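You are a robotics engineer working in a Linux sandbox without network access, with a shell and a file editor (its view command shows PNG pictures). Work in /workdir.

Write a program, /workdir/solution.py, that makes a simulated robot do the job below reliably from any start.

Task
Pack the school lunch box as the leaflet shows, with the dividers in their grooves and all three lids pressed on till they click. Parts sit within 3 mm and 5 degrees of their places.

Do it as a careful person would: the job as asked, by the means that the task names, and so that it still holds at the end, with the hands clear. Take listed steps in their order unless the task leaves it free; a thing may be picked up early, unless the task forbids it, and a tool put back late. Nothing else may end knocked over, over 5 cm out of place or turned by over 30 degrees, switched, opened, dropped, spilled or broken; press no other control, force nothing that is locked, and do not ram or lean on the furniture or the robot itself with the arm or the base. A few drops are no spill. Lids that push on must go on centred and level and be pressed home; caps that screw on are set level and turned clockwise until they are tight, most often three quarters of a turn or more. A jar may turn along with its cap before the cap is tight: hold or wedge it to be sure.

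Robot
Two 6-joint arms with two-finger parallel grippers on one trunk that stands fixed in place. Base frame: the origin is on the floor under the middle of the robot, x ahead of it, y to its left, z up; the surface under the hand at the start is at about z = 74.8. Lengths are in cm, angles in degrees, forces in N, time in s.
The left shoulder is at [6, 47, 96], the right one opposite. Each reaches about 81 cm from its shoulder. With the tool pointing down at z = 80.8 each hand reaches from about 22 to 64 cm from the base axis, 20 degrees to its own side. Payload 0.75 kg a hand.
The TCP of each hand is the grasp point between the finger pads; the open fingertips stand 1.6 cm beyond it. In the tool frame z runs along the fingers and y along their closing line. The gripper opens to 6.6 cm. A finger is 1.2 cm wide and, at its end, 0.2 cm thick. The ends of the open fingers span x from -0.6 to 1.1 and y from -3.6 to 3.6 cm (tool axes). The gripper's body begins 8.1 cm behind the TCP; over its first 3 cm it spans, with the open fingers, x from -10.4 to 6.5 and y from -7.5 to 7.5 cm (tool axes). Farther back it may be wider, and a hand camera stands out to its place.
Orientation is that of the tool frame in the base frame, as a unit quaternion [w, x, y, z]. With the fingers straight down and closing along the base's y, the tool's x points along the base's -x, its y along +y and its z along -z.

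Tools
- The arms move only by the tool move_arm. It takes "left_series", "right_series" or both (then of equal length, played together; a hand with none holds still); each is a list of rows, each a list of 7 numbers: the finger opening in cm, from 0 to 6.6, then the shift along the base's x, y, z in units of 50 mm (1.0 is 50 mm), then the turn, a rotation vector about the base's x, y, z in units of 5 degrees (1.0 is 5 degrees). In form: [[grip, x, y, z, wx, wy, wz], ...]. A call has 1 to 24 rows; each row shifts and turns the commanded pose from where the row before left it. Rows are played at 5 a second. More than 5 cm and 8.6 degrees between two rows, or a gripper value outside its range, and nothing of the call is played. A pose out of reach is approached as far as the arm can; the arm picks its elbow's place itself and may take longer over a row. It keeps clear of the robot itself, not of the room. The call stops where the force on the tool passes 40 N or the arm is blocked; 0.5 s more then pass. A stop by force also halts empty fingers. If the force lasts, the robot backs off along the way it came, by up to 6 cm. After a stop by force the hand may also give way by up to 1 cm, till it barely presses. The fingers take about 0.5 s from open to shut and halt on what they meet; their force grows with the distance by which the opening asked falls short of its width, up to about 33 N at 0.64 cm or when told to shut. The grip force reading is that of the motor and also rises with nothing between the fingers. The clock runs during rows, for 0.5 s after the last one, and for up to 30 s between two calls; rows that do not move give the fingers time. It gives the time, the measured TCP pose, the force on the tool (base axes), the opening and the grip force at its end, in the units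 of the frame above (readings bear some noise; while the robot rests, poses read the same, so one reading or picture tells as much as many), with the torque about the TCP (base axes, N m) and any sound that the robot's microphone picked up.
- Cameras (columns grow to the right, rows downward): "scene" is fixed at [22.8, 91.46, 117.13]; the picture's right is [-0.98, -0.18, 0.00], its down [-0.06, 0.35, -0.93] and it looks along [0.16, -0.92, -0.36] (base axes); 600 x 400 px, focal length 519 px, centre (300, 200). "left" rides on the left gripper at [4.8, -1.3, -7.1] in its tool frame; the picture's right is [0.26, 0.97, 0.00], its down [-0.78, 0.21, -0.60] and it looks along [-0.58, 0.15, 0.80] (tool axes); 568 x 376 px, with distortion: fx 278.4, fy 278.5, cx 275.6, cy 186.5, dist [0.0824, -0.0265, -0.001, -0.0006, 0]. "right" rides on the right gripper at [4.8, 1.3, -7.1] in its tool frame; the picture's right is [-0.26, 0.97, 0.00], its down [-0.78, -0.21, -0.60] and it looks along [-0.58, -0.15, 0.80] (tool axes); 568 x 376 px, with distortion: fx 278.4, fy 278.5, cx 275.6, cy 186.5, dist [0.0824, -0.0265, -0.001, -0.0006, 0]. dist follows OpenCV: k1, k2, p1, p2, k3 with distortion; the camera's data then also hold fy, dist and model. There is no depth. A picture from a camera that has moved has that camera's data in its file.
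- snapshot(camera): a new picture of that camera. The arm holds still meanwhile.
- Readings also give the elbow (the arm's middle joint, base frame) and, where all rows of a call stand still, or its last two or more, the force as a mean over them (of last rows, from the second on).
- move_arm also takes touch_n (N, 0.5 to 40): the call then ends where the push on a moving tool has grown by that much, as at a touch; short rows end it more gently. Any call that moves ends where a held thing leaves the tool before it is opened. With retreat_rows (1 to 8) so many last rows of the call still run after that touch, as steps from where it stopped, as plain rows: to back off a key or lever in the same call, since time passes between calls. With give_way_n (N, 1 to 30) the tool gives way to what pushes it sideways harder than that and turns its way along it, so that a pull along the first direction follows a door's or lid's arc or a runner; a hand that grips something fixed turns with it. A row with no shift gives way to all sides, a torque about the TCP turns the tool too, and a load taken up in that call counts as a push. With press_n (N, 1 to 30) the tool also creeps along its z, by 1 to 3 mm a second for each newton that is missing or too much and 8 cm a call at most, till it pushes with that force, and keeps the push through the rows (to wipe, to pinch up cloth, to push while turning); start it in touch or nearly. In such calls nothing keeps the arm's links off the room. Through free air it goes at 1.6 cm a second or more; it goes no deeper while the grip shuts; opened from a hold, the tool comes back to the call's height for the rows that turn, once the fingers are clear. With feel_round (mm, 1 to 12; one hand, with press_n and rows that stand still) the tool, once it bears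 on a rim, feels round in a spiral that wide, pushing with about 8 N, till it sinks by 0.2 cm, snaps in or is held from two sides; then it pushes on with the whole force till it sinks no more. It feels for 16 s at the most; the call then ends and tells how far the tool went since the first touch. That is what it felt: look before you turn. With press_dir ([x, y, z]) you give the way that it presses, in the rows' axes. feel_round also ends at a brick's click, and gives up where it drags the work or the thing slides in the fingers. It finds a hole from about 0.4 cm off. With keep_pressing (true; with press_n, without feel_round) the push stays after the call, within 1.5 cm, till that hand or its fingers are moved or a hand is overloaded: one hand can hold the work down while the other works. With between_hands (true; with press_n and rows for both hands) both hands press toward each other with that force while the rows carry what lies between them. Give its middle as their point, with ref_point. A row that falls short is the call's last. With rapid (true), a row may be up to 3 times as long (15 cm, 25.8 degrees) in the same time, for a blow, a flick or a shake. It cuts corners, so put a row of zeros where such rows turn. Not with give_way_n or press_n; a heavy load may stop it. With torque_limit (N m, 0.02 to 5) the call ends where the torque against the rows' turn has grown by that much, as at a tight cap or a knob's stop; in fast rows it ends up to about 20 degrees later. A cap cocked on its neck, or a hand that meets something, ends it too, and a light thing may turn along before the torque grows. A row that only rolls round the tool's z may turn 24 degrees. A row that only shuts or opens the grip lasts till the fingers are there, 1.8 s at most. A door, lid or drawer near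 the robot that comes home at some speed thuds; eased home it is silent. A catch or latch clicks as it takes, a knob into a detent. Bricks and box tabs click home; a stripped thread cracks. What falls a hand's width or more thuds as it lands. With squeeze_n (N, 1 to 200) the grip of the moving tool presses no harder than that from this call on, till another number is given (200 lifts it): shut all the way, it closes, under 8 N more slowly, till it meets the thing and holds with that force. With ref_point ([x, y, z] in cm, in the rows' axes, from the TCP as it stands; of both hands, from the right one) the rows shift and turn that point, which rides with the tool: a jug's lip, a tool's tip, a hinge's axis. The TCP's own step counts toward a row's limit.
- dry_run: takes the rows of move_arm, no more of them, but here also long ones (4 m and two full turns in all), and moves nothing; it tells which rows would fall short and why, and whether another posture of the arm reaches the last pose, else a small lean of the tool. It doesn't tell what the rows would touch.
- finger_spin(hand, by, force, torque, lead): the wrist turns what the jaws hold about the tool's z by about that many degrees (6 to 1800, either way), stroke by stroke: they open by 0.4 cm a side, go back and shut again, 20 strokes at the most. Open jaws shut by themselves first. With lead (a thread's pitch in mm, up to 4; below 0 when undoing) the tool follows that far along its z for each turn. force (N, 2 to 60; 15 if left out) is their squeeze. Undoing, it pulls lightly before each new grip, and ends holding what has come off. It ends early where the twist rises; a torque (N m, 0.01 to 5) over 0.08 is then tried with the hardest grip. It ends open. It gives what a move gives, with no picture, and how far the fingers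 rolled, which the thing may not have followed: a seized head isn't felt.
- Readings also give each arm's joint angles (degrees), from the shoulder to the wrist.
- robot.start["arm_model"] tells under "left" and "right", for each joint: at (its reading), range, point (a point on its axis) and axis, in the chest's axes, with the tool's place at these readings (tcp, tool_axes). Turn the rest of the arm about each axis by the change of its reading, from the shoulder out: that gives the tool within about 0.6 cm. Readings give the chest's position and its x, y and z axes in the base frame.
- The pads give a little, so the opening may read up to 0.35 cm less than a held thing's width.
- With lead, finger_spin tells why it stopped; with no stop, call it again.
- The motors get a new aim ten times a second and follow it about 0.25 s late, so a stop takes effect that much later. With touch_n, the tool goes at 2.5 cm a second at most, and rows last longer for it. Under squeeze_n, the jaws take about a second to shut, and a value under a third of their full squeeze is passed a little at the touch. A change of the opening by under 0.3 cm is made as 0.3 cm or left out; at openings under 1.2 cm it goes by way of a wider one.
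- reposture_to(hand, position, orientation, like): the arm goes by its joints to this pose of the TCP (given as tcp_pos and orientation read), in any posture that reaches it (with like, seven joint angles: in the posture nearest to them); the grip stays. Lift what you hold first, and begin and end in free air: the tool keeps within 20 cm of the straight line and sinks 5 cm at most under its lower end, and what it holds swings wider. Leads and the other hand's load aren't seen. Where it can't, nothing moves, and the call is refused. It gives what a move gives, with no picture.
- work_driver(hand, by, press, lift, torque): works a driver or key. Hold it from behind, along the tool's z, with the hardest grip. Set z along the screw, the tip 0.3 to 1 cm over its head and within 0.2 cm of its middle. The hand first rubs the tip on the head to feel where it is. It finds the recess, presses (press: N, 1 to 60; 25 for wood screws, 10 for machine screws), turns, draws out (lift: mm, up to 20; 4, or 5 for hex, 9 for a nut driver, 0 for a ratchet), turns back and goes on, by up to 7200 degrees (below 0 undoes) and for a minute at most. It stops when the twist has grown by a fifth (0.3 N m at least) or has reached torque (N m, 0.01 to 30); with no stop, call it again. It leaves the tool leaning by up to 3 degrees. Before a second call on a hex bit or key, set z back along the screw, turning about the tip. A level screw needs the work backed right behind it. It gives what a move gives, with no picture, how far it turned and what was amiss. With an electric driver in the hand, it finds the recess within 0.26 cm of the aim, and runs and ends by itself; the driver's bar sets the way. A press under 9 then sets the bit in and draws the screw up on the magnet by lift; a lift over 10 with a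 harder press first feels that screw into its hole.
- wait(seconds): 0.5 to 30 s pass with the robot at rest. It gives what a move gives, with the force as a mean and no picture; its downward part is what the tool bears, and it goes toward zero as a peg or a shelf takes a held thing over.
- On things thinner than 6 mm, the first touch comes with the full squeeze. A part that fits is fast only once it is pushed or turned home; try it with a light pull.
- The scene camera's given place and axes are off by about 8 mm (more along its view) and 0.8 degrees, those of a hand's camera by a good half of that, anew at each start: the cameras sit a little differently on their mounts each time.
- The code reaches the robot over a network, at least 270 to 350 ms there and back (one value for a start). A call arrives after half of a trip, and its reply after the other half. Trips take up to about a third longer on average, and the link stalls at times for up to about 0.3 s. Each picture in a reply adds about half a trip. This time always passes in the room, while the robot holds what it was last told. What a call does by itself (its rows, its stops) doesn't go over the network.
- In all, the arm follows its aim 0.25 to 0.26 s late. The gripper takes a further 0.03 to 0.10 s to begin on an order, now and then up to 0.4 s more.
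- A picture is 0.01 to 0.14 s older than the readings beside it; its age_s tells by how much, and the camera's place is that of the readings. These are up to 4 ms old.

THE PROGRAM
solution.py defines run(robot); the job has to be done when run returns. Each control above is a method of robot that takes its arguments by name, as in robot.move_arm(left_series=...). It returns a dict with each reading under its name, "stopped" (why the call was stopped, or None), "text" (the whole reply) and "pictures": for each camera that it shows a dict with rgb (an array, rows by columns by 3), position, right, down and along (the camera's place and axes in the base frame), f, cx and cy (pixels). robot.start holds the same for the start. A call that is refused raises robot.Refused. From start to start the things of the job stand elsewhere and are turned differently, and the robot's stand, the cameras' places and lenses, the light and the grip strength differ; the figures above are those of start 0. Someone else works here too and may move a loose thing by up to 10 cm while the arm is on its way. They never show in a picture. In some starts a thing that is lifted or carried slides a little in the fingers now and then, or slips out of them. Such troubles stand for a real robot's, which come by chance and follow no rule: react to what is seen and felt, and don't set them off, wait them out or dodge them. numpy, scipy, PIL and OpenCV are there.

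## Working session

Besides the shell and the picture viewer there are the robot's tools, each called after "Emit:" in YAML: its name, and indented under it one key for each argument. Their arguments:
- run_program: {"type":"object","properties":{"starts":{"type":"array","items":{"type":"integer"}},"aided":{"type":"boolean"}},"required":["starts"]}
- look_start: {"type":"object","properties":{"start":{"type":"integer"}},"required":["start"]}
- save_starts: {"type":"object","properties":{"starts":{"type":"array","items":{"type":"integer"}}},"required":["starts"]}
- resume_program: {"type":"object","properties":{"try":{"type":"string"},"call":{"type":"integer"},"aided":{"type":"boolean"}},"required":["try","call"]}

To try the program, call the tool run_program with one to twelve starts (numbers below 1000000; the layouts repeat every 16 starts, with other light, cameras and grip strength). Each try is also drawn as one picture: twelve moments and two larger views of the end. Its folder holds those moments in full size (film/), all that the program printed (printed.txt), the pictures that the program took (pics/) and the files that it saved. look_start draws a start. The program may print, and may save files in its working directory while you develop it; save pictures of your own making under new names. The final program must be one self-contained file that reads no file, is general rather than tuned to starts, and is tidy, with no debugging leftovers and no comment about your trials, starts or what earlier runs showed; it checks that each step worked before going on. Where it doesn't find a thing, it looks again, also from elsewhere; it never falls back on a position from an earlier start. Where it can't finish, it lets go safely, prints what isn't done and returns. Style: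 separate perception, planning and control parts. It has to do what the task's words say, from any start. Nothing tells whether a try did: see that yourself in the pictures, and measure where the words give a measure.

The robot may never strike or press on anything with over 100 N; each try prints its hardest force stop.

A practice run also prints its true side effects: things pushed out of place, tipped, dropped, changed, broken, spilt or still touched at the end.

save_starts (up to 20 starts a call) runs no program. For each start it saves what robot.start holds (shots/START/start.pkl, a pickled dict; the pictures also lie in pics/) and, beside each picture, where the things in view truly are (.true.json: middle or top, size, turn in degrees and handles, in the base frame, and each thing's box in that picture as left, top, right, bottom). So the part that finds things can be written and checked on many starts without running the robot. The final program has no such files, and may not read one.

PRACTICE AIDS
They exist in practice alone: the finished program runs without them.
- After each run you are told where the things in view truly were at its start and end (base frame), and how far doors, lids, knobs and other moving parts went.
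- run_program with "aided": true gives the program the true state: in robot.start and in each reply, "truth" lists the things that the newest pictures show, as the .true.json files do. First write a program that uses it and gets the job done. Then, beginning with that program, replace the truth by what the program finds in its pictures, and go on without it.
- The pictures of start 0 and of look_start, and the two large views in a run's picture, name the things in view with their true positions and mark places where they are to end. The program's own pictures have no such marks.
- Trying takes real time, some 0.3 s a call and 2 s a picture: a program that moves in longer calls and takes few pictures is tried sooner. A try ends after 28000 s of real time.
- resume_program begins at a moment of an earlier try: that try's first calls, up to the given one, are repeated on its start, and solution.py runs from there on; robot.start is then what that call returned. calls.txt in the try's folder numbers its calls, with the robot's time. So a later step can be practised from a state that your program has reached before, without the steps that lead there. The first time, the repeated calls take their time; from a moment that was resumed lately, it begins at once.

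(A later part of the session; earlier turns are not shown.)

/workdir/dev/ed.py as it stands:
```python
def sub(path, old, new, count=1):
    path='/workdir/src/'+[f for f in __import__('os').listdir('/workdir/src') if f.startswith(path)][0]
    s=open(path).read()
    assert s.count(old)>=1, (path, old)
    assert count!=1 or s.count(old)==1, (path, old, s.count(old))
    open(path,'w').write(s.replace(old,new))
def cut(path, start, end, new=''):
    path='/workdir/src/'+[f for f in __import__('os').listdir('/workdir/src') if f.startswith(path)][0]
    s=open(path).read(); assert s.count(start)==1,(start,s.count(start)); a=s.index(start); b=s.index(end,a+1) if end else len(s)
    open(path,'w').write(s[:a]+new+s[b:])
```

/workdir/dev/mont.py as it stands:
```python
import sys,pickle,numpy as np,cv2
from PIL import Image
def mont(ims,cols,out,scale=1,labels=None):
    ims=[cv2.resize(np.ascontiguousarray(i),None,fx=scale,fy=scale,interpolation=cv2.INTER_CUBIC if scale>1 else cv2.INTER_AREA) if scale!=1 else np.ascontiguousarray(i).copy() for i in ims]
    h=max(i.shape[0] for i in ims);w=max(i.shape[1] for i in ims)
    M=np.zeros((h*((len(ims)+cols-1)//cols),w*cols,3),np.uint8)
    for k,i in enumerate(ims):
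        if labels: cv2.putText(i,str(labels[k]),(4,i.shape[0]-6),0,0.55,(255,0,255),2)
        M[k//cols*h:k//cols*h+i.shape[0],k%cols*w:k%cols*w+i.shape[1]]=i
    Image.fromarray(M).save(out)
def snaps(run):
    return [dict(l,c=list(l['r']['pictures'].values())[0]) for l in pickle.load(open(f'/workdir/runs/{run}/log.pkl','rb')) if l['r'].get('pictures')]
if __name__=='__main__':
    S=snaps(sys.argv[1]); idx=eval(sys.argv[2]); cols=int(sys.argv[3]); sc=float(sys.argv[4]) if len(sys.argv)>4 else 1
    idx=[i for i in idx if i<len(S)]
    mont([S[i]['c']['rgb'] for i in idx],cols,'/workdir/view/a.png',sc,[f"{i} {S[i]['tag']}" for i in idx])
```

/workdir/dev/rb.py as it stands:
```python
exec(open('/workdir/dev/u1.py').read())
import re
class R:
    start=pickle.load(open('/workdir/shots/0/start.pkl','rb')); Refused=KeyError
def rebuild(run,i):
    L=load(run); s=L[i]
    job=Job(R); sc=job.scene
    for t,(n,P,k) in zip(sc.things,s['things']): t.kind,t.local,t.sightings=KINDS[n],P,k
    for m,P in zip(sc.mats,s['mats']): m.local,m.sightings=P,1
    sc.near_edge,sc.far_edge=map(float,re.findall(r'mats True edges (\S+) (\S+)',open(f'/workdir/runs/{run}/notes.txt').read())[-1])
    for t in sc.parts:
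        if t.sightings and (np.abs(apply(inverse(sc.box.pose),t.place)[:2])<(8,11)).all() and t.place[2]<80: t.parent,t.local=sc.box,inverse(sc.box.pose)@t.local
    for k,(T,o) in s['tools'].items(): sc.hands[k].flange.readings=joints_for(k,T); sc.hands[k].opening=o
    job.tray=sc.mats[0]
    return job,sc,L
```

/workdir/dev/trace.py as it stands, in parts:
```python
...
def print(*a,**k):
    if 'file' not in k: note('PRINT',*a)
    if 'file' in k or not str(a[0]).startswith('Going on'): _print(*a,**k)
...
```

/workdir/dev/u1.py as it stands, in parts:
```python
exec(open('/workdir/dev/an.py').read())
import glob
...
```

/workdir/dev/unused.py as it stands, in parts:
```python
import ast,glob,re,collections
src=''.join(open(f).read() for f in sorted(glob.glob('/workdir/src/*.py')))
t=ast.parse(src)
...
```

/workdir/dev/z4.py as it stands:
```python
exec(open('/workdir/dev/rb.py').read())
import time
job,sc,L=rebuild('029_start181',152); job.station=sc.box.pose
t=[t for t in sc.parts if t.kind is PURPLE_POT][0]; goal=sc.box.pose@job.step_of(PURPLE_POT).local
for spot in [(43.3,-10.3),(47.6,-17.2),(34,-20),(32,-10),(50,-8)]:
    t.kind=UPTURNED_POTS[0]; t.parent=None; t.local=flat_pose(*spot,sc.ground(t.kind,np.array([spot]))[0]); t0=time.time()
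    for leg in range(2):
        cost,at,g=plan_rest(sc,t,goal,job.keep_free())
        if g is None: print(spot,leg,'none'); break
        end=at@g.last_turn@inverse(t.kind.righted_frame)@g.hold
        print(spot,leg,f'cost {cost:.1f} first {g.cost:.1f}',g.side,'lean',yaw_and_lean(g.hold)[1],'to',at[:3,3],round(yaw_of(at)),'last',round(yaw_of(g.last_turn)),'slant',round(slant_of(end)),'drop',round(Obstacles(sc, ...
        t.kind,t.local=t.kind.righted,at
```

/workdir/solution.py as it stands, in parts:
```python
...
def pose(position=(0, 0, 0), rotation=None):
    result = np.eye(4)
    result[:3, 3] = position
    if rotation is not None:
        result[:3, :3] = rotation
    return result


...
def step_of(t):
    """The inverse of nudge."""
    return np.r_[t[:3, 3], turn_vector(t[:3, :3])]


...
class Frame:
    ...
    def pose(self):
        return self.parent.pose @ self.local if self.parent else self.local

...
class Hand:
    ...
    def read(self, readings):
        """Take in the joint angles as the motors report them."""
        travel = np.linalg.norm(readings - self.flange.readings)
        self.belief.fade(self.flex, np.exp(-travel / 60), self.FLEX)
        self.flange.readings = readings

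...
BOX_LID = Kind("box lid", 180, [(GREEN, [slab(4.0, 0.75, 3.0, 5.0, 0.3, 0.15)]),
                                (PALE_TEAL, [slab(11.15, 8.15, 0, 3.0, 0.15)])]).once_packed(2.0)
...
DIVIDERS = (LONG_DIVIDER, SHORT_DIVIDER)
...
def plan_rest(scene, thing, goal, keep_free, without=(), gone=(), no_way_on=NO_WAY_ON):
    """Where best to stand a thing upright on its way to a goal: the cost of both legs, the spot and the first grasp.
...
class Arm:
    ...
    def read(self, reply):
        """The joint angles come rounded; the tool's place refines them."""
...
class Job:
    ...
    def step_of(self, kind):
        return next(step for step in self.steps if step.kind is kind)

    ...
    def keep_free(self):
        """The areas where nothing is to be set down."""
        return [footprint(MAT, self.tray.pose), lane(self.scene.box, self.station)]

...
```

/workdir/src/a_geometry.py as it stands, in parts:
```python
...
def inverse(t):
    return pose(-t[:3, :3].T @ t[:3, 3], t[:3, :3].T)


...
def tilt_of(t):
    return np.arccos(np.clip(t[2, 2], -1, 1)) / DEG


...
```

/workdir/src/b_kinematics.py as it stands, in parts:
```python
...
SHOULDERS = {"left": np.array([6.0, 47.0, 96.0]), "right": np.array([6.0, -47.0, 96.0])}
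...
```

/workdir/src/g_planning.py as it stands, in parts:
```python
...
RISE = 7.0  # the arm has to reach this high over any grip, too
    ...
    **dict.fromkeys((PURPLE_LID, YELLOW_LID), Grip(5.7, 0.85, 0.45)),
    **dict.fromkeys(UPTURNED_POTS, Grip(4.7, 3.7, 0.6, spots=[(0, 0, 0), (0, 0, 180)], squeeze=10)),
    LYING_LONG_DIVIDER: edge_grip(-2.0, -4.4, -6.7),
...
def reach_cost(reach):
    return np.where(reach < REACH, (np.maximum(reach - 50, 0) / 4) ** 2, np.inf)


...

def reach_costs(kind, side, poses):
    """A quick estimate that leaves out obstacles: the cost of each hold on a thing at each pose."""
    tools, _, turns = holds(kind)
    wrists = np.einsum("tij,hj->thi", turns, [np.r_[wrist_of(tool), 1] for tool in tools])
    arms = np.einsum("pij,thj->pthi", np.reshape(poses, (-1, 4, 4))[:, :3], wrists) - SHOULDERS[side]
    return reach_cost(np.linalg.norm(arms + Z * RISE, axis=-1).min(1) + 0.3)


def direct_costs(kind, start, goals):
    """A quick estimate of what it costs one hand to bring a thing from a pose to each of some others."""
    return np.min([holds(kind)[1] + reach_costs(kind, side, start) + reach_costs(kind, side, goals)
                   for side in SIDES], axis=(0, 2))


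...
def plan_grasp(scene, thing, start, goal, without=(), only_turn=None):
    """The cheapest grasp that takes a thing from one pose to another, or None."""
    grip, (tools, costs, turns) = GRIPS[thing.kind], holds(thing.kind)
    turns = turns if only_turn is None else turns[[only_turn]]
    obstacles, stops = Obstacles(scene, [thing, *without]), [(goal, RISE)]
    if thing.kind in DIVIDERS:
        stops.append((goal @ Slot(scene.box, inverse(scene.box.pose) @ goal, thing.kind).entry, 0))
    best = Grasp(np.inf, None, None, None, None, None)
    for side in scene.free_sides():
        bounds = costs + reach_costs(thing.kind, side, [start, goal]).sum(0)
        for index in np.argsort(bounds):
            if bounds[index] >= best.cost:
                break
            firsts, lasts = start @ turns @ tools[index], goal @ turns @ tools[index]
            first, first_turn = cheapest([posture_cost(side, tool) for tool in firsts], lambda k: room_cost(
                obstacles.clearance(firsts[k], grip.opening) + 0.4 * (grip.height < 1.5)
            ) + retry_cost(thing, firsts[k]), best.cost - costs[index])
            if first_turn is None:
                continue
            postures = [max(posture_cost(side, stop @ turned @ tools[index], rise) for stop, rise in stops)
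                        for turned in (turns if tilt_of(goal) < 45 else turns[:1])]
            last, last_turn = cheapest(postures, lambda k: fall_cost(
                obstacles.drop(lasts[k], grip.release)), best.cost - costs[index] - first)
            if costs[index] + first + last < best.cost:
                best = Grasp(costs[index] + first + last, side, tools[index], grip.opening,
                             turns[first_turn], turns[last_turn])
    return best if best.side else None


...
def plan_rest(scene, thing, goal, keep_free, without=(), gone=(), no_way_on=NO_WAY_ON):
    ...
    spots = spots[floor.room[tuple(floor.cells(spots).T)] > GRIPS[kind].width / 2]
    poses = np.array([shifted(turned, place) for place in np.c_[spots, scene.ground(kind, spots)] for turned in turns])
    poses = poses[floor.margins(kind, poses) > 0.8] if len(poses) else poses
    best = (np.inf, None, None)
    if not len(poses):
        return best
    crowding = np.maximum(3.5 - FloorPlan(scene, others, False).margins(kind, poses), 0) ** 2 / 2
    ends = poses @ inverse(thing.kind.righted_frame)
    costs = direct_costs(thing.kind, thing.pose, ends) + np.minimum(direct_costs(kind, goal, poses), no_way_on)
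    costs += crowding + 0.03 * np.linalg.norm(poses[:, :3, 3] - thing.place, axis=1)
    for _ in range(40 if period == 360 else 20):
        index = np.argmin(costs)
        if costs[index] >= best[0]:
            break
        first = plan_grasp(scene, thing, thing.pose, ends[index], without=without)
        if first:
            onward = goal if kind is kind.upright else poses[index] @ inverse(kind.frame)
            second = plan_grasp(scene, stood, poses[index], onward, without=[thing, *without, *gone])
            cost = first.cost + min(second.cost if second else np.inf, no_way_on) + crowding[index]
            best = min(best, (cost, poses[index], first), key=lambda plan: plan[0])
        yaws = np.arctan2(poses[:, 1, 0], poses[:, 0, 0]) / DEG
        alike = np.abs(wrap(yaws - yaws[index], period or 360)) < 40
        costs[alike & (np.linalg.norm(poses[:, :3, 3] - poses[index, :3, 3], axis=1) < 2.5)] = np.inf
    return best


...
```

```bash
cd /workdir; cat > dev/e_up2.py <<'E'
import sys; sys.path.insert(0,'/workdir/dev')
from ed import *
sub('g_','''    arms = np.einsum("pij,thj->pthi", np.reshape(poses, (-1, 4, 4))[:, :3], wrists) - SHOULDERS[side]
    return reach_cost(np.linalg.norm(arms + Z * RISE, axis=-1).min(1) + 0.3)
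''','''    poses = np.reshape(poses, (-1, 4, 4))
    reaches = np.linalg.norm(np.einsum("pij,thj->pthi", poses[:, :3], wrists) - SHOULDERS[side] + Z * RISE, axis=-1)
    reaches[laid_down(poses), 1:] = np.inf
    return reach_cost(reaches.min(1) + 0.3)
''')
sub('g_','''def reach_costs(kind''','''def laid_down(poses):
    """Whether a thing at a pose is on its side. It isn't turned then, so that the fingers stay level."""
    return poses[..., 2, 2] < 0.7


def reach_costs(kind''')
sub('g_','''(turns if tilt_of(goal) < 45 else turns[:1])''','''(turns[:1] if laid_down(goal) else turns)''')
sub('g_','''            onward = goal if kind is kind.upright else poses[index] @ inverse(kind.frame)
            second = plan_grasp(scene, stood, poses[index], onward, without=[thing, *without, *gone])''',
'''            second = plan_grasp(scene, stood, poses[index], np.broadcast_to(goals, poses.shape)[index],
                                without=[thing, *without, *gone])''')
sub('g_','''    costs = direct_costs(thing.kind, thing.pose, ends) + np.minimum(direct_costs(kind, goal, poses), no_way_on)''',
'''    goals = goal if kind is kind.upright else poses @ inverse(kind.frame)
    costs = direct_costs(thing.kind, thing.pose, ends) + np.minimum(direct_costs(kind, goals, poses), no_way_on)''')
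E
python dev/e_up2.py; timeout 250 python dev/z4.py; sed -i 's/Grip(4.7, 3.7, 0.6, spots/Grip(4.8, 3.0, 0.6, spots/' src/g_planning.py; timeout 250 python dev/z4.py
```

```text
(43.3, -10.3) 0 cost 15.5 first 8.1 right lean [  0. -45.   0.] to [ 39.5 -21.   76. ] 0 last 0 slant 52 drop 0.0 8.7s
(43.3, -10.3) 1 cost 11.6 first 7.5 right lean [  0. -30.   0.] to [ 49.5 -18.   76. ] 0 last 0 slant 53 drop 0.0 12.8s
(47.6, -17.2) 0 cost 15.5 first 8.1 right lean [  0. -45.   0.] to [ 40.5 -24.   76. ] 90 last 0 slant 52 drop 0.0 6.4s
(47.6, -17.2) 1 cost 10.8 first 6.6 right lean [  0. -35.   0.] to [ 47.5 -18.   76. ] 0 last 0 slant 48 drop 0.0 8.8s
(34, -20) 0 cost 15.9 first 9.4 right lean [  0. -45.   0.] to [ 34.5 -21.   76. ] 90 last 0 slant 52 drop 0.38 6.6s
(34, -20) 1 cost 10.7 first 6.6 right lean [  0. -40.   0.] to [ 48.5 -18.   76. ] 90 last 0 slant 43 drop 0.0 8.6s
(32, -10) 0 cost 16.1 first 8.4 right lean [  0. -45.   0.] to [ 40.5 -21.   76. ] 0 last 0 slant 52 drop 0.0 12.0s
(32, -10) 1 cost 11.9 first 7.7 right lean [  0. -25.   0.] to [ 44.5 -17.   76. ] 0 last 0 slant 58 drop 0.0 17.2s
(50, -8) 0 cost 17.5 first 9.7 right lean [  0. -40.   0.] to [ 40.5 -21.   76. ] 0 last 0 slant 57 drop 0.56 8.3s
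(50, -8) 1 cost 11.9 first 7.7 right lean [  0. -25.   0.] to [ 44.5 -17.   76. ] 0 last 0 slant 58 drop 0.0 13.2s
(43.3, -10.3) 0 cost 15.8 first 8.1 right lean [  0. -45.   0.] to [ 40.5 -21.   76. ] 0 last 0 slant 52 drop 0.0 10.0s
(43.3, -10.3) 1 cost 11.9 first 7.7 right lean [  0. -25.   0.] to [ 44.5 -17.   76. ] 0 last 0 slant 58 drop 0.0 15.1s
(47.6, -17.2) 0 cost 15.5 first 9.0 right lean [  0. -45.   0.] to [ 34.5 -22.   76. ] 90 last 0 slant 52 drop 0.3 7.0s
(47.6, -17.2) 1 cost 10.8 first 6.6 right lean [  0. -40.   0.] to [ 46.5 -18.   76. ] 0 last 0 slant 43 drop 0.0 9.4s
(34, -20) 0 cost 15.7 first 9.1 right lean [  0. -45.   0.] to [ 36.5 -23.   76. ] 90 last 0 slant 52 drop 0.3 6.6s
(34, -20) 1 cost 10.7 first 6.6 right lean [  0. -40.   0.] to [ 51.5 -18.   76. ] 0 last 0 slant 43 drop 0.0 8.5s
(32, -10) 0 cost 16.0 first 8.2 right lean [  0. -45.   0.] to [ 40.5 -21.   76. ] 0 last 0 slant 52 drop 0.0 11.6s
(32, -10) 1 cost 11.9 first 7.7 right lean [  0. -25.   0.] to [ 44.5 -17.   76. ] 0 last 0 slant 58 drop 0.0 16.5s
(50, -8) 0 cost 17.2 first 9.4 right lean [  0. -45.   0.] to [ 40.5 -21.   76. ] 0 last 0 slant 52 drop 0.0 8.9s
(50, -8) 1 cost 11.9 first 7.7 right lean [  0. -25.   0.] to [ 44.5 -17.   76. ] 0 last 0 slant 58 drop 0.0 13.8s
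```

```bash
cd /workdir; awk 'length>120{print FILENAME": "FNR}' src/*.py; python dev/unused.py; cat src/*.py > solution.py; python3 -m py_compile solution.py && rm -rf __pycache__; cp solution.py backup/final_m.py; rm -rf backup/src_m; cp -r src backup/src_m; cat > dev/z5.py <<'E'
exec(open('/workdir/dev/rb.py').read())
job,sc,L=rebuild('029_start181',19); job.station=sc.box.pose
for t in sc.parts:
    if t.kind in DIVIDERS or t.kind is BOX_LID: continue
    goal=sc.box.pose@job.step_of(t.kind).local; c,at,g=plan_rest(sc,t,goal,job.keep_free())
    print(t.kind.name,round(c,2),None if at is None else at[:2,3],g and round(g.cost,2))
E
python dev/z5.py > tmp/o1.txt; sed 's#/workdir/src#/workdir/backup/src_k#g' dev/an.py > tmp/an_k.py; sed 's#/workdir/dev/an.py#/workdir/tmp/an_k.py#' dev/u1.py > tmp/u1_k.py; sed 's#/workdir/dev/u1.py#/workdir/tmp/u1_k.py#' dev/rb.py > tmp/rb_k.py; sed 's#/workdir/dev/rb.py#/workdir/tmp/rb_k.py#' dev/z5.py > tmp/z5_k.py; python tmp/z5_k.py > tmp/o2.txt; diff tmp/o1.txt tmp/o2.txt && cat tmp/o1.txt
```

```text
def run
undefined set()
freezer block 4.95 [31.5 -1. ] 2.72
sandwich 3.52 [31.5 -6. ] 0.07
sandwich 3.5 [31.5 -5. ] 0.04
purple pot 0.88 [31.5 -3. ] 0.16
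yellow pot 0.55 [31.5 -1. ] 0.18
purple pot lid 1.22 [31.5 -3. ] 0.24
yellow pot lid 0.66 [31.5 -2. ] 0.12
muffin 2.87 [31.5 -5. ] 0.02
satsuma 5.36 [ 39.5 -19. ] 0.45
```

Emit:
run_program:
  starts: [186,187,188,189,190,191,192,194,195,196]

```text
start 186: the program ran to its end; ended at 2241 s after 967 calls; force stops 0; side effects: none; picture: runs/030_start186/film.png
truly, at the start (base frame, cm): teal lunch box middle [51.2, -6.2, 77.1], turned -90.0 degrees; long divider middle [39.7, 28.8, 78.0], turned 0.0 degrees; short divider middle [39.4, 14.6, 78.0], turned 0.0 degrees; long divider middle [44.0, 28.8, 78.0], turned 0.0 degrees; short divider middle [43.7, 14.6, 78.0], turned 0.0 degrees; freezer block middle [62.5, -30.4, 76.8], turned 0.0 degrees; sandwich quarter middle [37.8, -17.0, 76.2], turned -172.0 degrees; sandwich quarter middle [37.4, -51.1, 77.0], turned 90.0 degrees; purple snack pot middle [38.0, -25.0, 78.5], turned 78.0 degrees; yellow snack pot middle [54.0, -36.2, 78.5], turned -90.0 degrees; satsuma middle [46.6, -31.9, 78.0], turned -90.0 degrees; chocolate muffin middle [46.6, -40.5, 78.3], turned -90.0 degrees; purple pot lid middle [38.2, -35.6, 76.6], turned 169.0 degrees; yellow pot lid middle [54.0, -46.0, 76.6], turned -90.0 degrees; lunch box lid middle [56.4, 23.8, 78.5], turned -90.0 degrees; grey snack board middle [51.2, -36.2, 75.4], turned -90.0 degrees
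truly, at the end (base frame, cm): teal lunch box middle [41.6, -3.0, 77.1], turned -89.0 degrees; long divider middle [41.7, -6.9, 77.2], turned -89.0 degrees; short divider middle [41.5, 4.1, 77.2], turned 1.0 degrees; long divider middle [41.6, 0.8, 77.2], turned 91.0 degrees; short divider middle [41.7, -10.1, 77.2], turned 1.0 degrees; freezer block middle [41.6, -3.1, 76.0], turned -89.0 degrees; sandwich quarter middle [45.0, -3.1, 78.2], turned 91.0 degrees; sandwich quarter middle [38.1, -3.1, 78.2], turned 91.0 degrees; purple snack pot middle [45.2, 4.2, 77.7], turned 133.0 degrees; yellow snack pot middle [37.7, 4.0, 77.7], turned -15.0 degrees; satsuma middle [38.0, -10.3, 77.2], turned -57.0 degrees; chocolate muffin middle [45.5, -10.0, 77.5], turned -61.0 degrees; purple pot lid middle [45.2, 4.2, 80.2], turned -99.0 degrees; yellow pot lid middle [37.7, 4.0, 80.2], turned -15.0 degrees; lunch box lid middle [41.6, -3.0, 81.1], turned -89.0 degrees; grey snack board middle [53.6, -35.8, 75.4], turned -90.0 degrees
Going on after a mishap: the short divider can't be reached.
Going on after a mishap: the left arm was stopped (stopped in row 10 (right hand): the held thing left the tool; the commanded pose is now the measured one).
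Going on after a mishap: the purple pot slipped out of the fingers.
Going on after a mishap: the purple pot lid isn't where it should be.
Going on after a mishap: the right hand doesn't get to its aim.
Going on after a mishap: the purple pot lid isn't where it should be.
Going on after a mishap: the purple pot lid can't be lined up with its place.
The lunch box is packed and closed.

start 187: the program ran to its end; ended at 2102 s after 917 calls; force stops 0; side effects: none; picture: runs/030_start187/film.png
truly, at the start (base frame, cm): teal lunch box middle [51.2, -1.2, 77.1], turned -90.0 degrees; long divider middle [39.7, 33.8, 78.0], turned 0.0 degrees; short divider middle [39.4, 19.6, 78.0], turned 0.0 degrees; long divider middle [44.0, 33.8, 78.0], turned 0.0 degrees; short divider middle [43.7, 19.6, 78.0], turned 0.0 degrees; freezer block middle [61.9, -25.4, 76.8], turned -3.0 degrees; sandwich quarter middle [38.0, -19.3, 77.4], turned -38.0 degrees; sandwich quarter middle [37.0, -45.0, 77.0], turned 177.0 degrees; purple snack pot middle [53.5, -21.0, 78.5], turned -93.0 degrees; yellow snack pot middle [53.1, -30.8, 78.5], turned -93.0 degrees; satsuma middle [35.5, -9.3, 76.8], turned -63.0 degrees; chocolate muffin middle [35.9, -30.5, 78.3], turned -130.0 degrees; purple pot lid middle [61.2, -40.9, 76.6], turned -93.0 degrees; yellow pot lid middle [52.7, -40.6, 76.6], turned -93.0 degrees; lunch box lid middle [56.4, 28.8, 78.5], turned -90.0 degrees; grey snack board middle [50.3, -30.6, 75.4], turned -93.0 degrees
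truly, at the end (base frame, cm): teal lunch box middle [42.6, 0.1, 77.1], turned -91.0 degrees; long divider middle [42.5, -3.7, 77.2], turned -91.0 degrees; short divider middle [42.7, 7.3, 77.2], turned -1.0 degrees; long divider middle [42.7, 4.0, 77.2], turned 89.0 degrees; short divider middle [42.5, -7.1, 77.2], turned 180.0 degrees; freezer block middle [42.4, 0.1, 76.0], turned -91.0 degrees; sandwich quarter middle [39.2, 0.2, 78.2], turned -91.0 degrees; sandwich quarter middle [46.0, 0.1, 78.2], turned -90.0 degrees; purple snack pot middle [46.5, 7.2, 77.7], turned -33.0 degrees; yellow snack pot middle [38.9, 7.3, 77.7], turned -18.0 degrees; satsuma middle [38.7, -7.0, 77.2], turned -63.0 degrees; chocolate muffin middle [46.4, -6.9, 77.5], turned -85.0 degrees; purple pot lid middle [46.5, 7.2, 80.2], turned -80.0 degrees; yellow pot lid middle [38.9, 7.3, 80.2], turned -2.0 degrees; lunch box lid middle [42.6, 0.1, 81.1], turned -91.0 degrees; white draining board middle [51.2, 28.8, 76.0], turned -90.0 degrees
Going on after a mishap: the short divider isn't where it should be.
Going on after a mishap: the purple pot lid isn't where it should be.
The lunch box is packed and closed.

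start 188: the program ran to its end; ended at 852 s after 363 calls; force stops 0; side effects: none; picture: runs/030_start188/film.png
truly, at the start (base frame, cm): teal lunch box middle [56.2, 8.8, 77.1], turned -90.0 degrees; long divider middle [44.7, 43.8, 78.0], turned 0.0 degrees; short divider middle [44.4, 29.6, 78.0], turned 0.0 degrees; long divider middle [49.0, 43.8, 78.0], turned 0.0 degrees; short divider middle [48.7, 29.6, 78.0], turned 0.0 degrees; freezer block middle [67.5, -15.4, 76.8], turned 0.0 degrees; sandwich quarter middle [43.1, -1.9, 76.2], turned -20.0 degrees; sandwich quarter middle [43.7, -36.3, 77.1], turned 61.0 degrees; purple snack pot middle [59.0, -11.4, 78.5], turned -90.0 degrees; yellow snack pot middle [59.0, -21.2, 78.5], turned -90.0 degrees; satsuma middle [51.6, -16.9, 78.0], turned -90.0 degrees; chocolate muffin middle [42.9, -21.3, 78.3], turned 106.0 degrees; purple pot lid middle [67.5, -31.0, 76.6], turned -90.0 degrees; yellow pot lid middle [59.0, -31.0, 76.6], turned -90.0 degrees; lunch box lid middle [61.4, 38.8, 78.5], turned -90.0 degrees
truly, at the end (base frame, cm): teal lunch box middle [47.8, 13.0, 77.1], turned -89.0 degrees; long divider middle [47.9, 9.1, 77.2], turned -89.0 degrees; short divider middle [47.7, 20.1, 77.2], turned 1.0 degrees; long divider middle [47.8, 16.8, 77.2], turned 91.0 degrees; short divider middle [47.9, 5.9, 77.2], turned 1.0 degrees; freezer block middle [62.4, -19.1, 76.8], turned -17.0 degrees; sandwich quarter middle [46.5, -11.9, 77.4], turned -135.0 degrees; sandwich quarter middle [43.7, -36.3, 77.0], turned 61.0 degrees; purple snack pot middle [50.7, -4.3, 77.3], turned -75.0 degrees; yellow snack pot middle [41.7, -4.3, 77.3], turned -77.0 degrees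; satsuma middle [45.7, -28.1, 78.0], turned -31.0 degrees; chocolate muffin middle [42.9, -21.3, 78.3], turned 106.0 degrees; purple pot lid middle [58.8, -2.2, 75.4], turned -45.0 degrees; yellow pot lid middle [53.6, -30.1, 76.6], turned -88.0 degrees; lunch box lid middle [61.5, 38.8, 78.5], turned -90.0 degrees; white draining board middle [56.3, 38.8, 76.0], turned -90.0 degrees
Going on after a mishap: the yellow pot lid is in the way and can't be set aside.
Going on after a mishap: the yellow pot lid is in the way and can't be set aside.
Going on after a mishap: the yellow pot lid is in the way and can't be set aside.
Going on after a mishap: the yellow pot lid is in the way and can't be set aside.
Going on after a mishap: the yellow pot lid is in the way and can't be set aside.
Going on after a mishap: the yellow pot lid is in the way and can't be set aside.
Going on after a mishap: the yellow pot lid is in the way and can't be set aside.
Going on after a mishap: the yellow pot lid is in the way and can't be set aside.
Going on after a mishap: the yellow pot lid is in the way and can't be set aside.
Going on after a mishap: the yellow pot lid is in the way and can't be set aside.
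Going on after a mishap: the yellow pot lid is in the way and can't be set aside.
Going on after a mishap: the yellow pot lid is in the way and can't be set aside.
Going on after a mishap: the yellow pot lid is in the way and can't be set aside.
Going on after a mishap: the yellow pot lid is in the way and can't be set aside.
Going on after a mishap: the yellow pot lid is in the way and can't be set aside.
Going on after a mishap: the yellow pot lid is in the way and can't be set aside.
Going on after a mishap: the yellow pot lid is in the way and can't be set aside.
Going on after a mishap: the yellow pot lid is in the way and can't be set aside.
Giving up: the freezer block can't be put in its place.
Not done: freezer block, sandwich, sandwich, purple pot, yellow pot, purple pot lid, yellow pot lid, muffin, satsuma, box lid.

start 189: the program ran to its end; ended at 1834 s after 775 calls; force stops 0; side effects: none; picture: runs/030_start189/film.png
truly, at the start (base frame, cm): teal lunch box middle [46.2, 8.8, 77.1], turned -90.0 degrees; long divider middle [34.7, 43.8, 78.0], turned 0.0 degrees; short divider middle [34.4, 29.6, 78.0], turned 0.0 degrees; long divider middle [39.0, 43.8, 78.0], turned 0.0 degrees; short divider middle [38.7, 29.6, 78.0], turned 0.0 degrees; freezer block middle [57.5, -15.4, 76.8], turned 0.0 degrees; sandwich quarter middle [33.7, -22.5, 77.4], turned -139.0 degrees; sandwich quarter middle [35.2, -31.7, 77.4], turned -90.0 degrees; purple snack pot middle [29.4, -13.7, 77.8], turned -14.0 degrees; yellow snack pot middle [49.0, -21.2, 78.5], turned -90.0 degrees; satsuma middle [32.2, -0.3, 76.8], turned 165.0 degrees; chocolate muffin middle [41.6, -25.5, 78.3], turned -90.0 degrees; purple pot lid middle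 [57.5, -31.0, 76.6], turned -90.0 degrees; yellow pot lid middle [49.0, -31.0, 76.6], turned -90.0 degrees; lunch box lid middle [51.4, 38.8, 78.5], turned -90.0 degrees; white draining board middle [46.2, 38.8, 76.0], turned -90.0 degrees
truly, at the end (base frame, cm): teal lunch box middle [36.8, 4.9, 77.1], turned -92.0 degrees; long divider middle [36.6, 1.0, 77.2], turned -92.0 degrees; short divider middle [37.0, 12.0, 77.2], turned -1.0 degrees; long divider middle [37.0, 8.7, 77.2], turned 88.0 degrees; short divider middle [36.6, -2.2, 77.2], turned -1.0 degrees; freezer block middle [36.8, 4.8, 76.0], turned -92.0 degrees; sandwich quarter middle [40.2, 4.7, 78.2], turned 88.0 degrees; sandwich quarter middle [33.3, 5.0, 78.2], turned 88.0 degrees; purple snack pot middle [40.9, 11.9, 77.7], turned 1.0 degrees; satsuma middle [32.9, -2.1, 77.2], turned 145.0 degrees; chocolate muffin middle [40.4, -2.3, 77.5], turned -78.0 degrees; purple pot lid middle [40.9, 11.9, 80.2], turned -18.0 degrees; yellow pot lid middle [33.2, 12.0, 80.2], turned -15.0 degrees; lunch box lid middle [36.8, 4.9, 81.1], turned -92.0 degrees; white draining board middle [46.2, 38.8, 76.0], turned -90.0 degrees; grey snack board middle [46.2, -21.2, 75.4], turned -90.0 degrees
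The lunch box is packed and closed.

start 190: the program ran to its end; ended at 2027 s after 925 calls; force stops 0; side effects: none; picture: runs/030_start190/film.png
truly, at the start (base frame, cm): teal lunch box middle [46.2, 13.8, 77.1], turned -90.0 degrees; long divider middle [34.7, 48.8, 78.0], turned 0.0 degrees; short divider middle [34.4, 34.6, 78.0], turned 0.0 degrees; long divider middle [39.0, 48.8, 78.0], turned 0.0 degrees; short divider middle [38.7, 34.6, 78.0], turned 0.0 degrees; freezer block middle [57.5, -10.4, 76.8], turned 0.0 degrees; sandwich quarter middle [32.0, 4.0, 76.2], turned 111.0 degrees; sandwich quarter middle [33.2, -23.9, 77.4], turned 79.0 degrees; purple snack pot middle [49.0, -6.4, 78.5], turned -90.0 degrees; yellow snack pot middle [49.0, -16.2, 78.5], turned -90.0 degrees; satsuma middle [41.6, -11.9, 78.0], turned -90.0 degrees; chocolate muffin middle [41.6, -20.5, 78.3], turned -90.0 degrees; purple pot lid middle [57.5, -26.0, 76.6], turned -90.0 degrees; yellow pot lid middle [32.4, -14.4, 76.6], turned 111.0 degrees; lunch box lid middle [51.4, 43.8, 78.5], turned -90.0 degrees; grey snack board middle [46.2, -16.2, 75.4], turned -90.0 degrees
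truly, at the end (base frame, cm): teal lunch box middle [46.6, 14.0, 77.1], turned -88.0 degrees; long divider middle [46.4, 17.8, 77.2], turned 92.0 degrees; short divider middle [46.3, 21.2, 77.2], turned 2.0 degrees; long divider middle [46.7, 10.2, 77.2], turned -88.0 degrees; short divider middle [46.8, 6.9, 77.2], turned 2.0 degrees; freezer block middle [46.4, 14.1, 76.0], turned 91.0 degrees; sandwich quarter middle [50.1, 14.1, 78.2], turned 91.0 degrees; sandwich quarter middle [43.0, 13.9, 78.2], turned -88.0 degrees; purple snack pot middle [50.1, 21.3, 77.7], turned -102.0 degrees; yellow snack pot middle [42.6, 21.0, 77.7], turned -28.0 degrees; satsuma middle [42.9, 6.8, 77.2], turned -59.0 degrees; chocolate muffin middle [50.4, 7.0, 77.5], turned -44.0 degrees; purple pot lid middle [50.1, 21.3, 80.2], turned -13.0 degrees; yellow pot lid middle [42.6, 21.0, 80.2], turned 172.0 degrees; lunch box lid middle [46.6, 14.0, 81.1], turned -88.0 degrees; white draining board middle [46.1, 43.8, 76.0], turned -90.0 degrees
Going on after a mishap: the purple pot can't be lined up with its place.
Going on after a mishap: the muffin isn't where it should be.
The lunch box is packed and closed.

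start 191: the program ran to its end; ended at 2045 s after 875 calls; force stops 0; side effects: none; picture: runs/030_start191/film.png
truly, at the start (base frame, cm): teal lunch box middle [46.2, -6.2, 77.1], turned -90.0 degrees; long divider middle [34.7, 28.8, 78.0], turned 0.0 degrees; short divider middle [34.4, 14.6, 78.0], turned 0.0 degrees; long divider middle [39.0, 28.8, 78.0], turned 0.0 degrees; short divider middle [38.7, 14.6, 78.0], turned 0.0 degrees; freezer block middle [56.9, -30.6, 76.8], turned -1.0 degrees; sandwich quarter middle [34.6, -25.6, 77.4], turned -91.0 degrees; sandwich quarter middle [31.0, -50.7, 77.2], turned 134.0 degrees; purple snack pot middle [30.5, -2.4, 77.3], turned -99.0 degrees; yellow snack pot middle [48.3, -36.3, 78.5], turned -91.0 degrees; satsuma middle [30.2, -16.7, 76.8], turned -120.0 degrees; chocolate muffin middle [40.9, -40.5, 78.3], turned -91.0 degrees; purple pot lid middle [56.7, -46.2, 76.6], turned -91.0 degrees; yellow pot lid middle [33.9, -35.7, 76.6], turned -179.0 degrees; lunch box lid middle [51.4, 23.8, 78.5], turned -90.0 degrees; grey snack board middle [45.5, -36.2, 75.4], turned -91.0 degrees
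truly, at the end (base frame, cm): teal lunch box middle [37.1, -1.7, 77.1], turned -90.0 degrees; long divider middle [37.1, -5.6, 77.2], turned -90.0 degrees; short divider middle [37.1, 5.4, 77.2], turned 0.0 degrees; long divider middle [37.2, 2.1, 77.2], turned 90.0 degrees; short divider middle [37.1, -8.8, 77.2], turned 0.0 degrees; freezer block middle [37.0, -1.8, 76.0], turned -90.0 degrees; sandwich quarter middle [40.6, -1.7, 78.2], turned -90.0 degrees; sandwich quarter middle [33.7, -1.8, 78.2], turned -90.0 degrees; purple snack pot middle [41.0, 5.5, 77.7], turned -68.0 degrees; yellow snack pot middle [33.3, 5.4, 77.7], turned -15.0 degrees; satsuma middle [33.3, -9.0, 77.2], turned -119.0 degrees; chocolate muffin middle [40.9, -8.9, 77.5], turned -46.0 degrees; purple pot lid middle [41.0, 5.5, 80.2], turned 2.0 degrees; yellow pot lid middle [33.3, 5.4, 80.2], turned 151.0 degrees; lunch box lid middle [37.1, -1.7, 81.2], turned -90.0 degrees; grey snack board middle [45.5, -36.2, 75.4], turned -91.0 degrees
The lunch box is packed and closed.

start 192: the program ran to its end; ended at 2028 s after 857 calls; force stops 0; side effects: none; picture: runs/030_start192/film.png
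truly, at the start (base frame, cm): teal lunch box middle [46.2, 3.8, 77.1], turned -90.0 degrees; long divider middle [34.7, 38.8, 78.0], turned 0.0 degrees; short divider middle [34.4, 24.6, 78.0], turned 0.0 degrees; long divider middle [39.0, 38.8, 78.0], turned 0.0 degrees; short divider middle [38.7, 24.6, 78.0], turned 0.0 degrees; freezer block middle [57.5, -20.4, 76.8], turned 0.0 degrees; sandwich quarter middle [33.2, -6.5, 76.2], turned 9.0 degrees; sandwich quarter middle [35.2, -36.7, 77.4], turned -90.0 degrees; purple snack pot middle [49.0, -16.4, 78.5], turned -90.0 degrees; yellow snack pot middle [49.0, -26.2, 78.5], turned -90.0 degrees; satsuma middle [41.6, -21.9, 78.0], turned -90.0 degrees; chocolate muffin middle [41.6, -30.5, 78.3], turned -90.0 degrees; purple pot lid middle [31.0, -27.2, 76.4], turned 133.0 degrees; yellow pot lid middle [49.0, -36.0, 76.6], turned -90.0 degrees; lunch box lid middle [51.4, 33.8, 78.5], turned -90.0 degrees; grey snack board middle [46.2, -26.2, 75.4], turned -90.0 degrees
truly, at the end (base frame, cm): teal lunch box middle [37.2, -1.0, 77.1], turned -90.0 degrees; long divider middle [37.2, -4.9, 77.2], turned -90.0 degrees; short divider middle [37.2, 6.1, 77.2], turned 0.0 degrees; long divider middle [37.2, 2.8, 77.2], turned 90.0 degrees; short divider middle [37.3, -8.2, 77.2], turned 1.0 degrees; freezer block middle [37.1, -1.0, 76.0], turned -90.0 degrees; sandwich quarter middle [33.8, -1.0, 78.2], turned 90.0 degrees; sandwich quarter middle [40.6, -1.1, 78.2], turned 91.0 degrees; purple snack pot middle [41.0, 6.1, 77.7], turned -90.0 degrees; satsuma middle [33.5, -8.3, 77.2], turned -75.0 degrees; chocolate muffin middle [41.2, -8.2, 77.5], turned -59.0 degrees; purple pot lid middle [41.0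, 6.1, 80.2], turned 16.0 degrees; yellow pot lid middle [33.4, 6.0, 80.2], turned -74.0 degrees; lunch box lid middle [37.2, -1.0, 81.1], turned -90.0 degrees; white draining board middle [46.0, 33.8, 76.0], turned -90.0 degrees; grey snack board middle [46.2, -26.2, 75.4], turned -90.0 degrees
Going on after a mishap: the short divider missed its grooves.
The lunch box is packed and closed.

start 194: the program ran to its end; ended at 2212 s after 955 calls; force stops 0; side effects: none; picture: runs/030_start194/film.png
truly, at the start (base frame, cm): teal lunch box middle [51.2, 3.8, 77.1], turned -90.0 degrees; long divider middle [39.2, 40.6, 78.0], turned -2.0 degrees; short divider middle [38.6, 26.4, 78.0], turned -2.0 degrees; long divider middle [43.5, 40.4, 78.0], turned -2.0 degrees; short divider middle [42.9, 26.3, 78.0], turned -2.0 degrees; freezer block middle [62.5, -20.4, 76.8], turned 0.0 degrees; sandwich quarter middle [38.6, -23.9, 77.4], turned -31.0 degrees; sandwich quarter middle [37.8, -36.7, 77.4], turned -94.0 degrees; purple snack pot middle [54.0, -16.4, 78.5], turned -90.0 degrees; yellow snack pot middle [54.0, -26.2, 78.5], turned -90.0 degrees; satsuma middle [36.7, 4.9, 76.8], turned 58.0 degrees; chocolate muffin middle [38.6, -15.1, 78.3], turned 20.0 degrees; purple pot lid middle [62.5, -36.0, 76.6], turned -90.0 degrees; yellow pot lid middle [54.0, -36.0, 76.6], turned -90.0 degrees; lunch box lid middle [55.8, 35.1, 78.5], turned -92.0 degrees; grey snack board middle [51.2, -26.2, 75.4], turned -90.0 degrees
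truly, at the end (base frame, cm): teal lunch box middle [42.0, 1.3, 77.1], turned -89.0 degrees; long divider middle [42.0, -2.6, 77.2], turned -89.0 degrees; short divider middle [41.9, 8.4, 77.2], turned 1.0 degrees; long divider middle [41.9, 5.1, 77.2], turned 91.0 degrees; short divider middle [42.1, -5.8, 77.2], turned 1.0 degrees; freezer block middle [41.8, 1.5, 76.0], turned -90.0 degrees; sandwich quarter middle [45.5, 1.4, 78.2], turned -89.0 degrees; sandwich quarter middle [38.5, 1.4, 78.2], turned 91.0 degrees; purple snack pot middle [45.7, 8.6, 77.7], turned -27.0 degrees; satsuma middle [38.3, -5.8, 77.2], turned 74.0 degrees; chocolate muffin middle [45.9, -5.8, 77.5], turned 22.0 degrees; purple pot lid middle [45.7, 8.6, 80.2], turned -27.0 degrees; yellow pot lid middle [38.1, 8.5, 80.2], turned -13.0 degrees; lunch box lid middle [42.0, 1.3, 81.1], turned -89.0 degrees; white draining board middle [50.7, 35.3, 76.0], turned -91.0 degrees; grey snack board middle [51.2, -26.2, 75.4], turned -90.0 degrees
The lunch box is packed and closed.

start 195: the program ran to its end; ended at 2053 s after 864 calls; force stops 0; side effects: none; picture: runs/030_start195/film.png
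truly, at the start (base frame, cm): teal lunch box middle [46.2, 3.8, 77.1], turned -90.0 degrees; long divider middle [34.1, 39.1, 78.0], turned -2.0 degrees; short divider middle [33.5, 24.9, 78.0], turned -2.0 degrees; long divider middle [38.4, 39.0, 78.0], turned -2.0 degrees; short divider middle [37.8, 24.8, 78.0], turned -2.0 degrees; freezer block middle [57.5, -20.4, 76.8], turned 0.0 degrees; sandwich quarter middle [35.2, -15.7, 77.4], turned -90.0 degrees; sandwich quarter middle [31.4, -41.3, 76.9], turned -99.0 degrees; purple snack pot middle [31.1, 2.3, 77.3], turned -95.0 degrees; yellow snack pot middle [49.0, -26.2, 78.5], turned -90.0 degrees; satsuma middle [41.6, -21.9, 78.0], turned -90.0 degrees; chocolate muffin middle [33.5, -23.6, 78.3], turned -140.0 degrees; purple pot lid middle [57.5, -36.0, 76.6], turned -90.0 degrees; yellow pot lid middle [49.0, -36.0, 76.6], turned -90.0 degrees; lunch box lid middle [50.7, 33.7, 78.5], turned -92.0 degrees; grey snack board middle [46.2, -26.2, 75.4], turned -90.0 degrees
truly, at the end (base frame, cm): teal lunch box middle [37.7, 1.1, 77.1], turned -89.0 degrees; long divider middle [37.7, -2.8, 77.2], turned -89.0 degrees; short divider middle [37.6, 8.2, 77.2], turned 1.0 degrees; long divider middle [37.6, 4.9, 77.2], turned 91.0 degrees; short divider middle [37.8, -6.1, 77.2], turned 1.0 degrees; freezer block middle [37.7, 0.9, 76.0], turned -89.0 degrees; sandwich quarter middle [41.1, 1.1, 78.2], turned -89.0 degrees; sandwich quarter middle [34.2, 0.9, 78.2], turned -89.0 degrees; purple snack pot middle [41.3, 8.3, 77.7], turned -125.0 degrees; satsuma middle [34.0, -6.3, 77.2], turned -73.0 degrees; chocolate muffin middle [41.5, -6.0, 77.5], turned -125.0 degrees; purple pot lid middle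 [41.3, 8.3, 80.2], turned 0.0 degrees; yellow pot lid middle [33.8, 8.2, 80.2], turned -3.0 degrees; lunch box lid middle [37.7, 1.0, 81.2], turned 91.0 degrees; white draining board middle [45.6, 33.8, 76.0], turned -92.0 degrees; grey snack board middle [46.2, -26.2, 75.4], turned -90.0 degrees
Going on after a mishap: the short divider missed its grooves.
Going on after a mishap: the box lid slipped out of the fingers.
The lunch box is packed and closed.

start 196: the program ran to its end; ended at 1901 s after 825 calls; force stops 0; side effects: none; picture: runs/030_start196/film.png
truly, at the start (base frame, cm): teal lunch box middle [46.2, 3.8, 77.1], turned -90.0 degrees; long divider middle [34.1, 40.5, 78.0], turned 1.0 degrees; short divider middle [34.2, 26.3, 78.0], turned 1.0 degrees; long divider middle [38.4, 40.6, 78.0], turned 1.0 degrees; short divider middle [38.5, 26.4, 78.0], turned 1.0 degrees; freezer block middle [57.5, -20.4, 76.8], turned 0.0 degrees; sandwich quarter middle [35.2, -15.7, 77.4], turned -90.0 degrees; sandwich quarter middle [35.2, -36.7, 77.4], turned -90.0 degrees; purple snack pot middle [49.0, -16.4, 78.5], turned -90.0 degrees; yellow snack pot middle [49.0, -26.2, 78.5], turned -90.0 degrees; satsuma middle [32.8, -26.1, 78.0], turned 17.0 degrees; chocolate muffin middle [32.7, -7.7, 77.1], turned 171.0 degrees; purple pot lid middle [57.5, -36.0, 76.6], turned -90.0 degrees; yellow pot lid middle [49.0, -36.0, 76.6], turned -90.0 degrees; lunch box lid middle [51.0, 35.9, 78.5], turned -89.0 degrees; grey snack board middle [46.2, -26.2, 75.4], turned -90.0 degrees
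truly, at the end (base frame, cm): teal lunch box middle [37.7, 1.3, 77.1], turned -88.0 degrees; long divider middle [37.8, -2.5, 77.2], turned -88.0 degrees; short divider middle [37.4, 8.5, 77.2], turned 2.0 degrees; long divider middle [37.6, 5.2, 77.2], turned 92.0 degrees; short divider middle [37.8, -5.8, 77.2], turned 2.0 degrees; freezer block middle [37.6, 1.2, 76.0], turned -89.0 degrees; sandwich quarter middle [41.1, 1.4, 78.2], turned -88.0 degrees; sandwich quarter middle [34.1, 1.2, 78.2], turned -88.0 degrees; purple snack pot middle [41.3, 8.6, 77.7], turned -27.0 degrees; satsuma middle [34.1, -6.0, 77.2], turned 22.0 degrees; chocolate muffin middle [41.6, -5.7, 77.5], turned 157.0 degrees; purple pot lid middle [41.3, 8.6, 80.2], turned 2.0 degrees; yellow pot lid middle [33.6, 8.3, 80.2], turned 4.0 degrees; lunch box lid middle [37.7, 1.3, 81.1], turned -88.0 degrees; white draining board middle [45.8, 35.8, 76.0], turned -89.0 degrees; grey snack board middle [46.2, -26.2, 75.4], turned -90.0 degrees
The lunch box is packed and closed.
```

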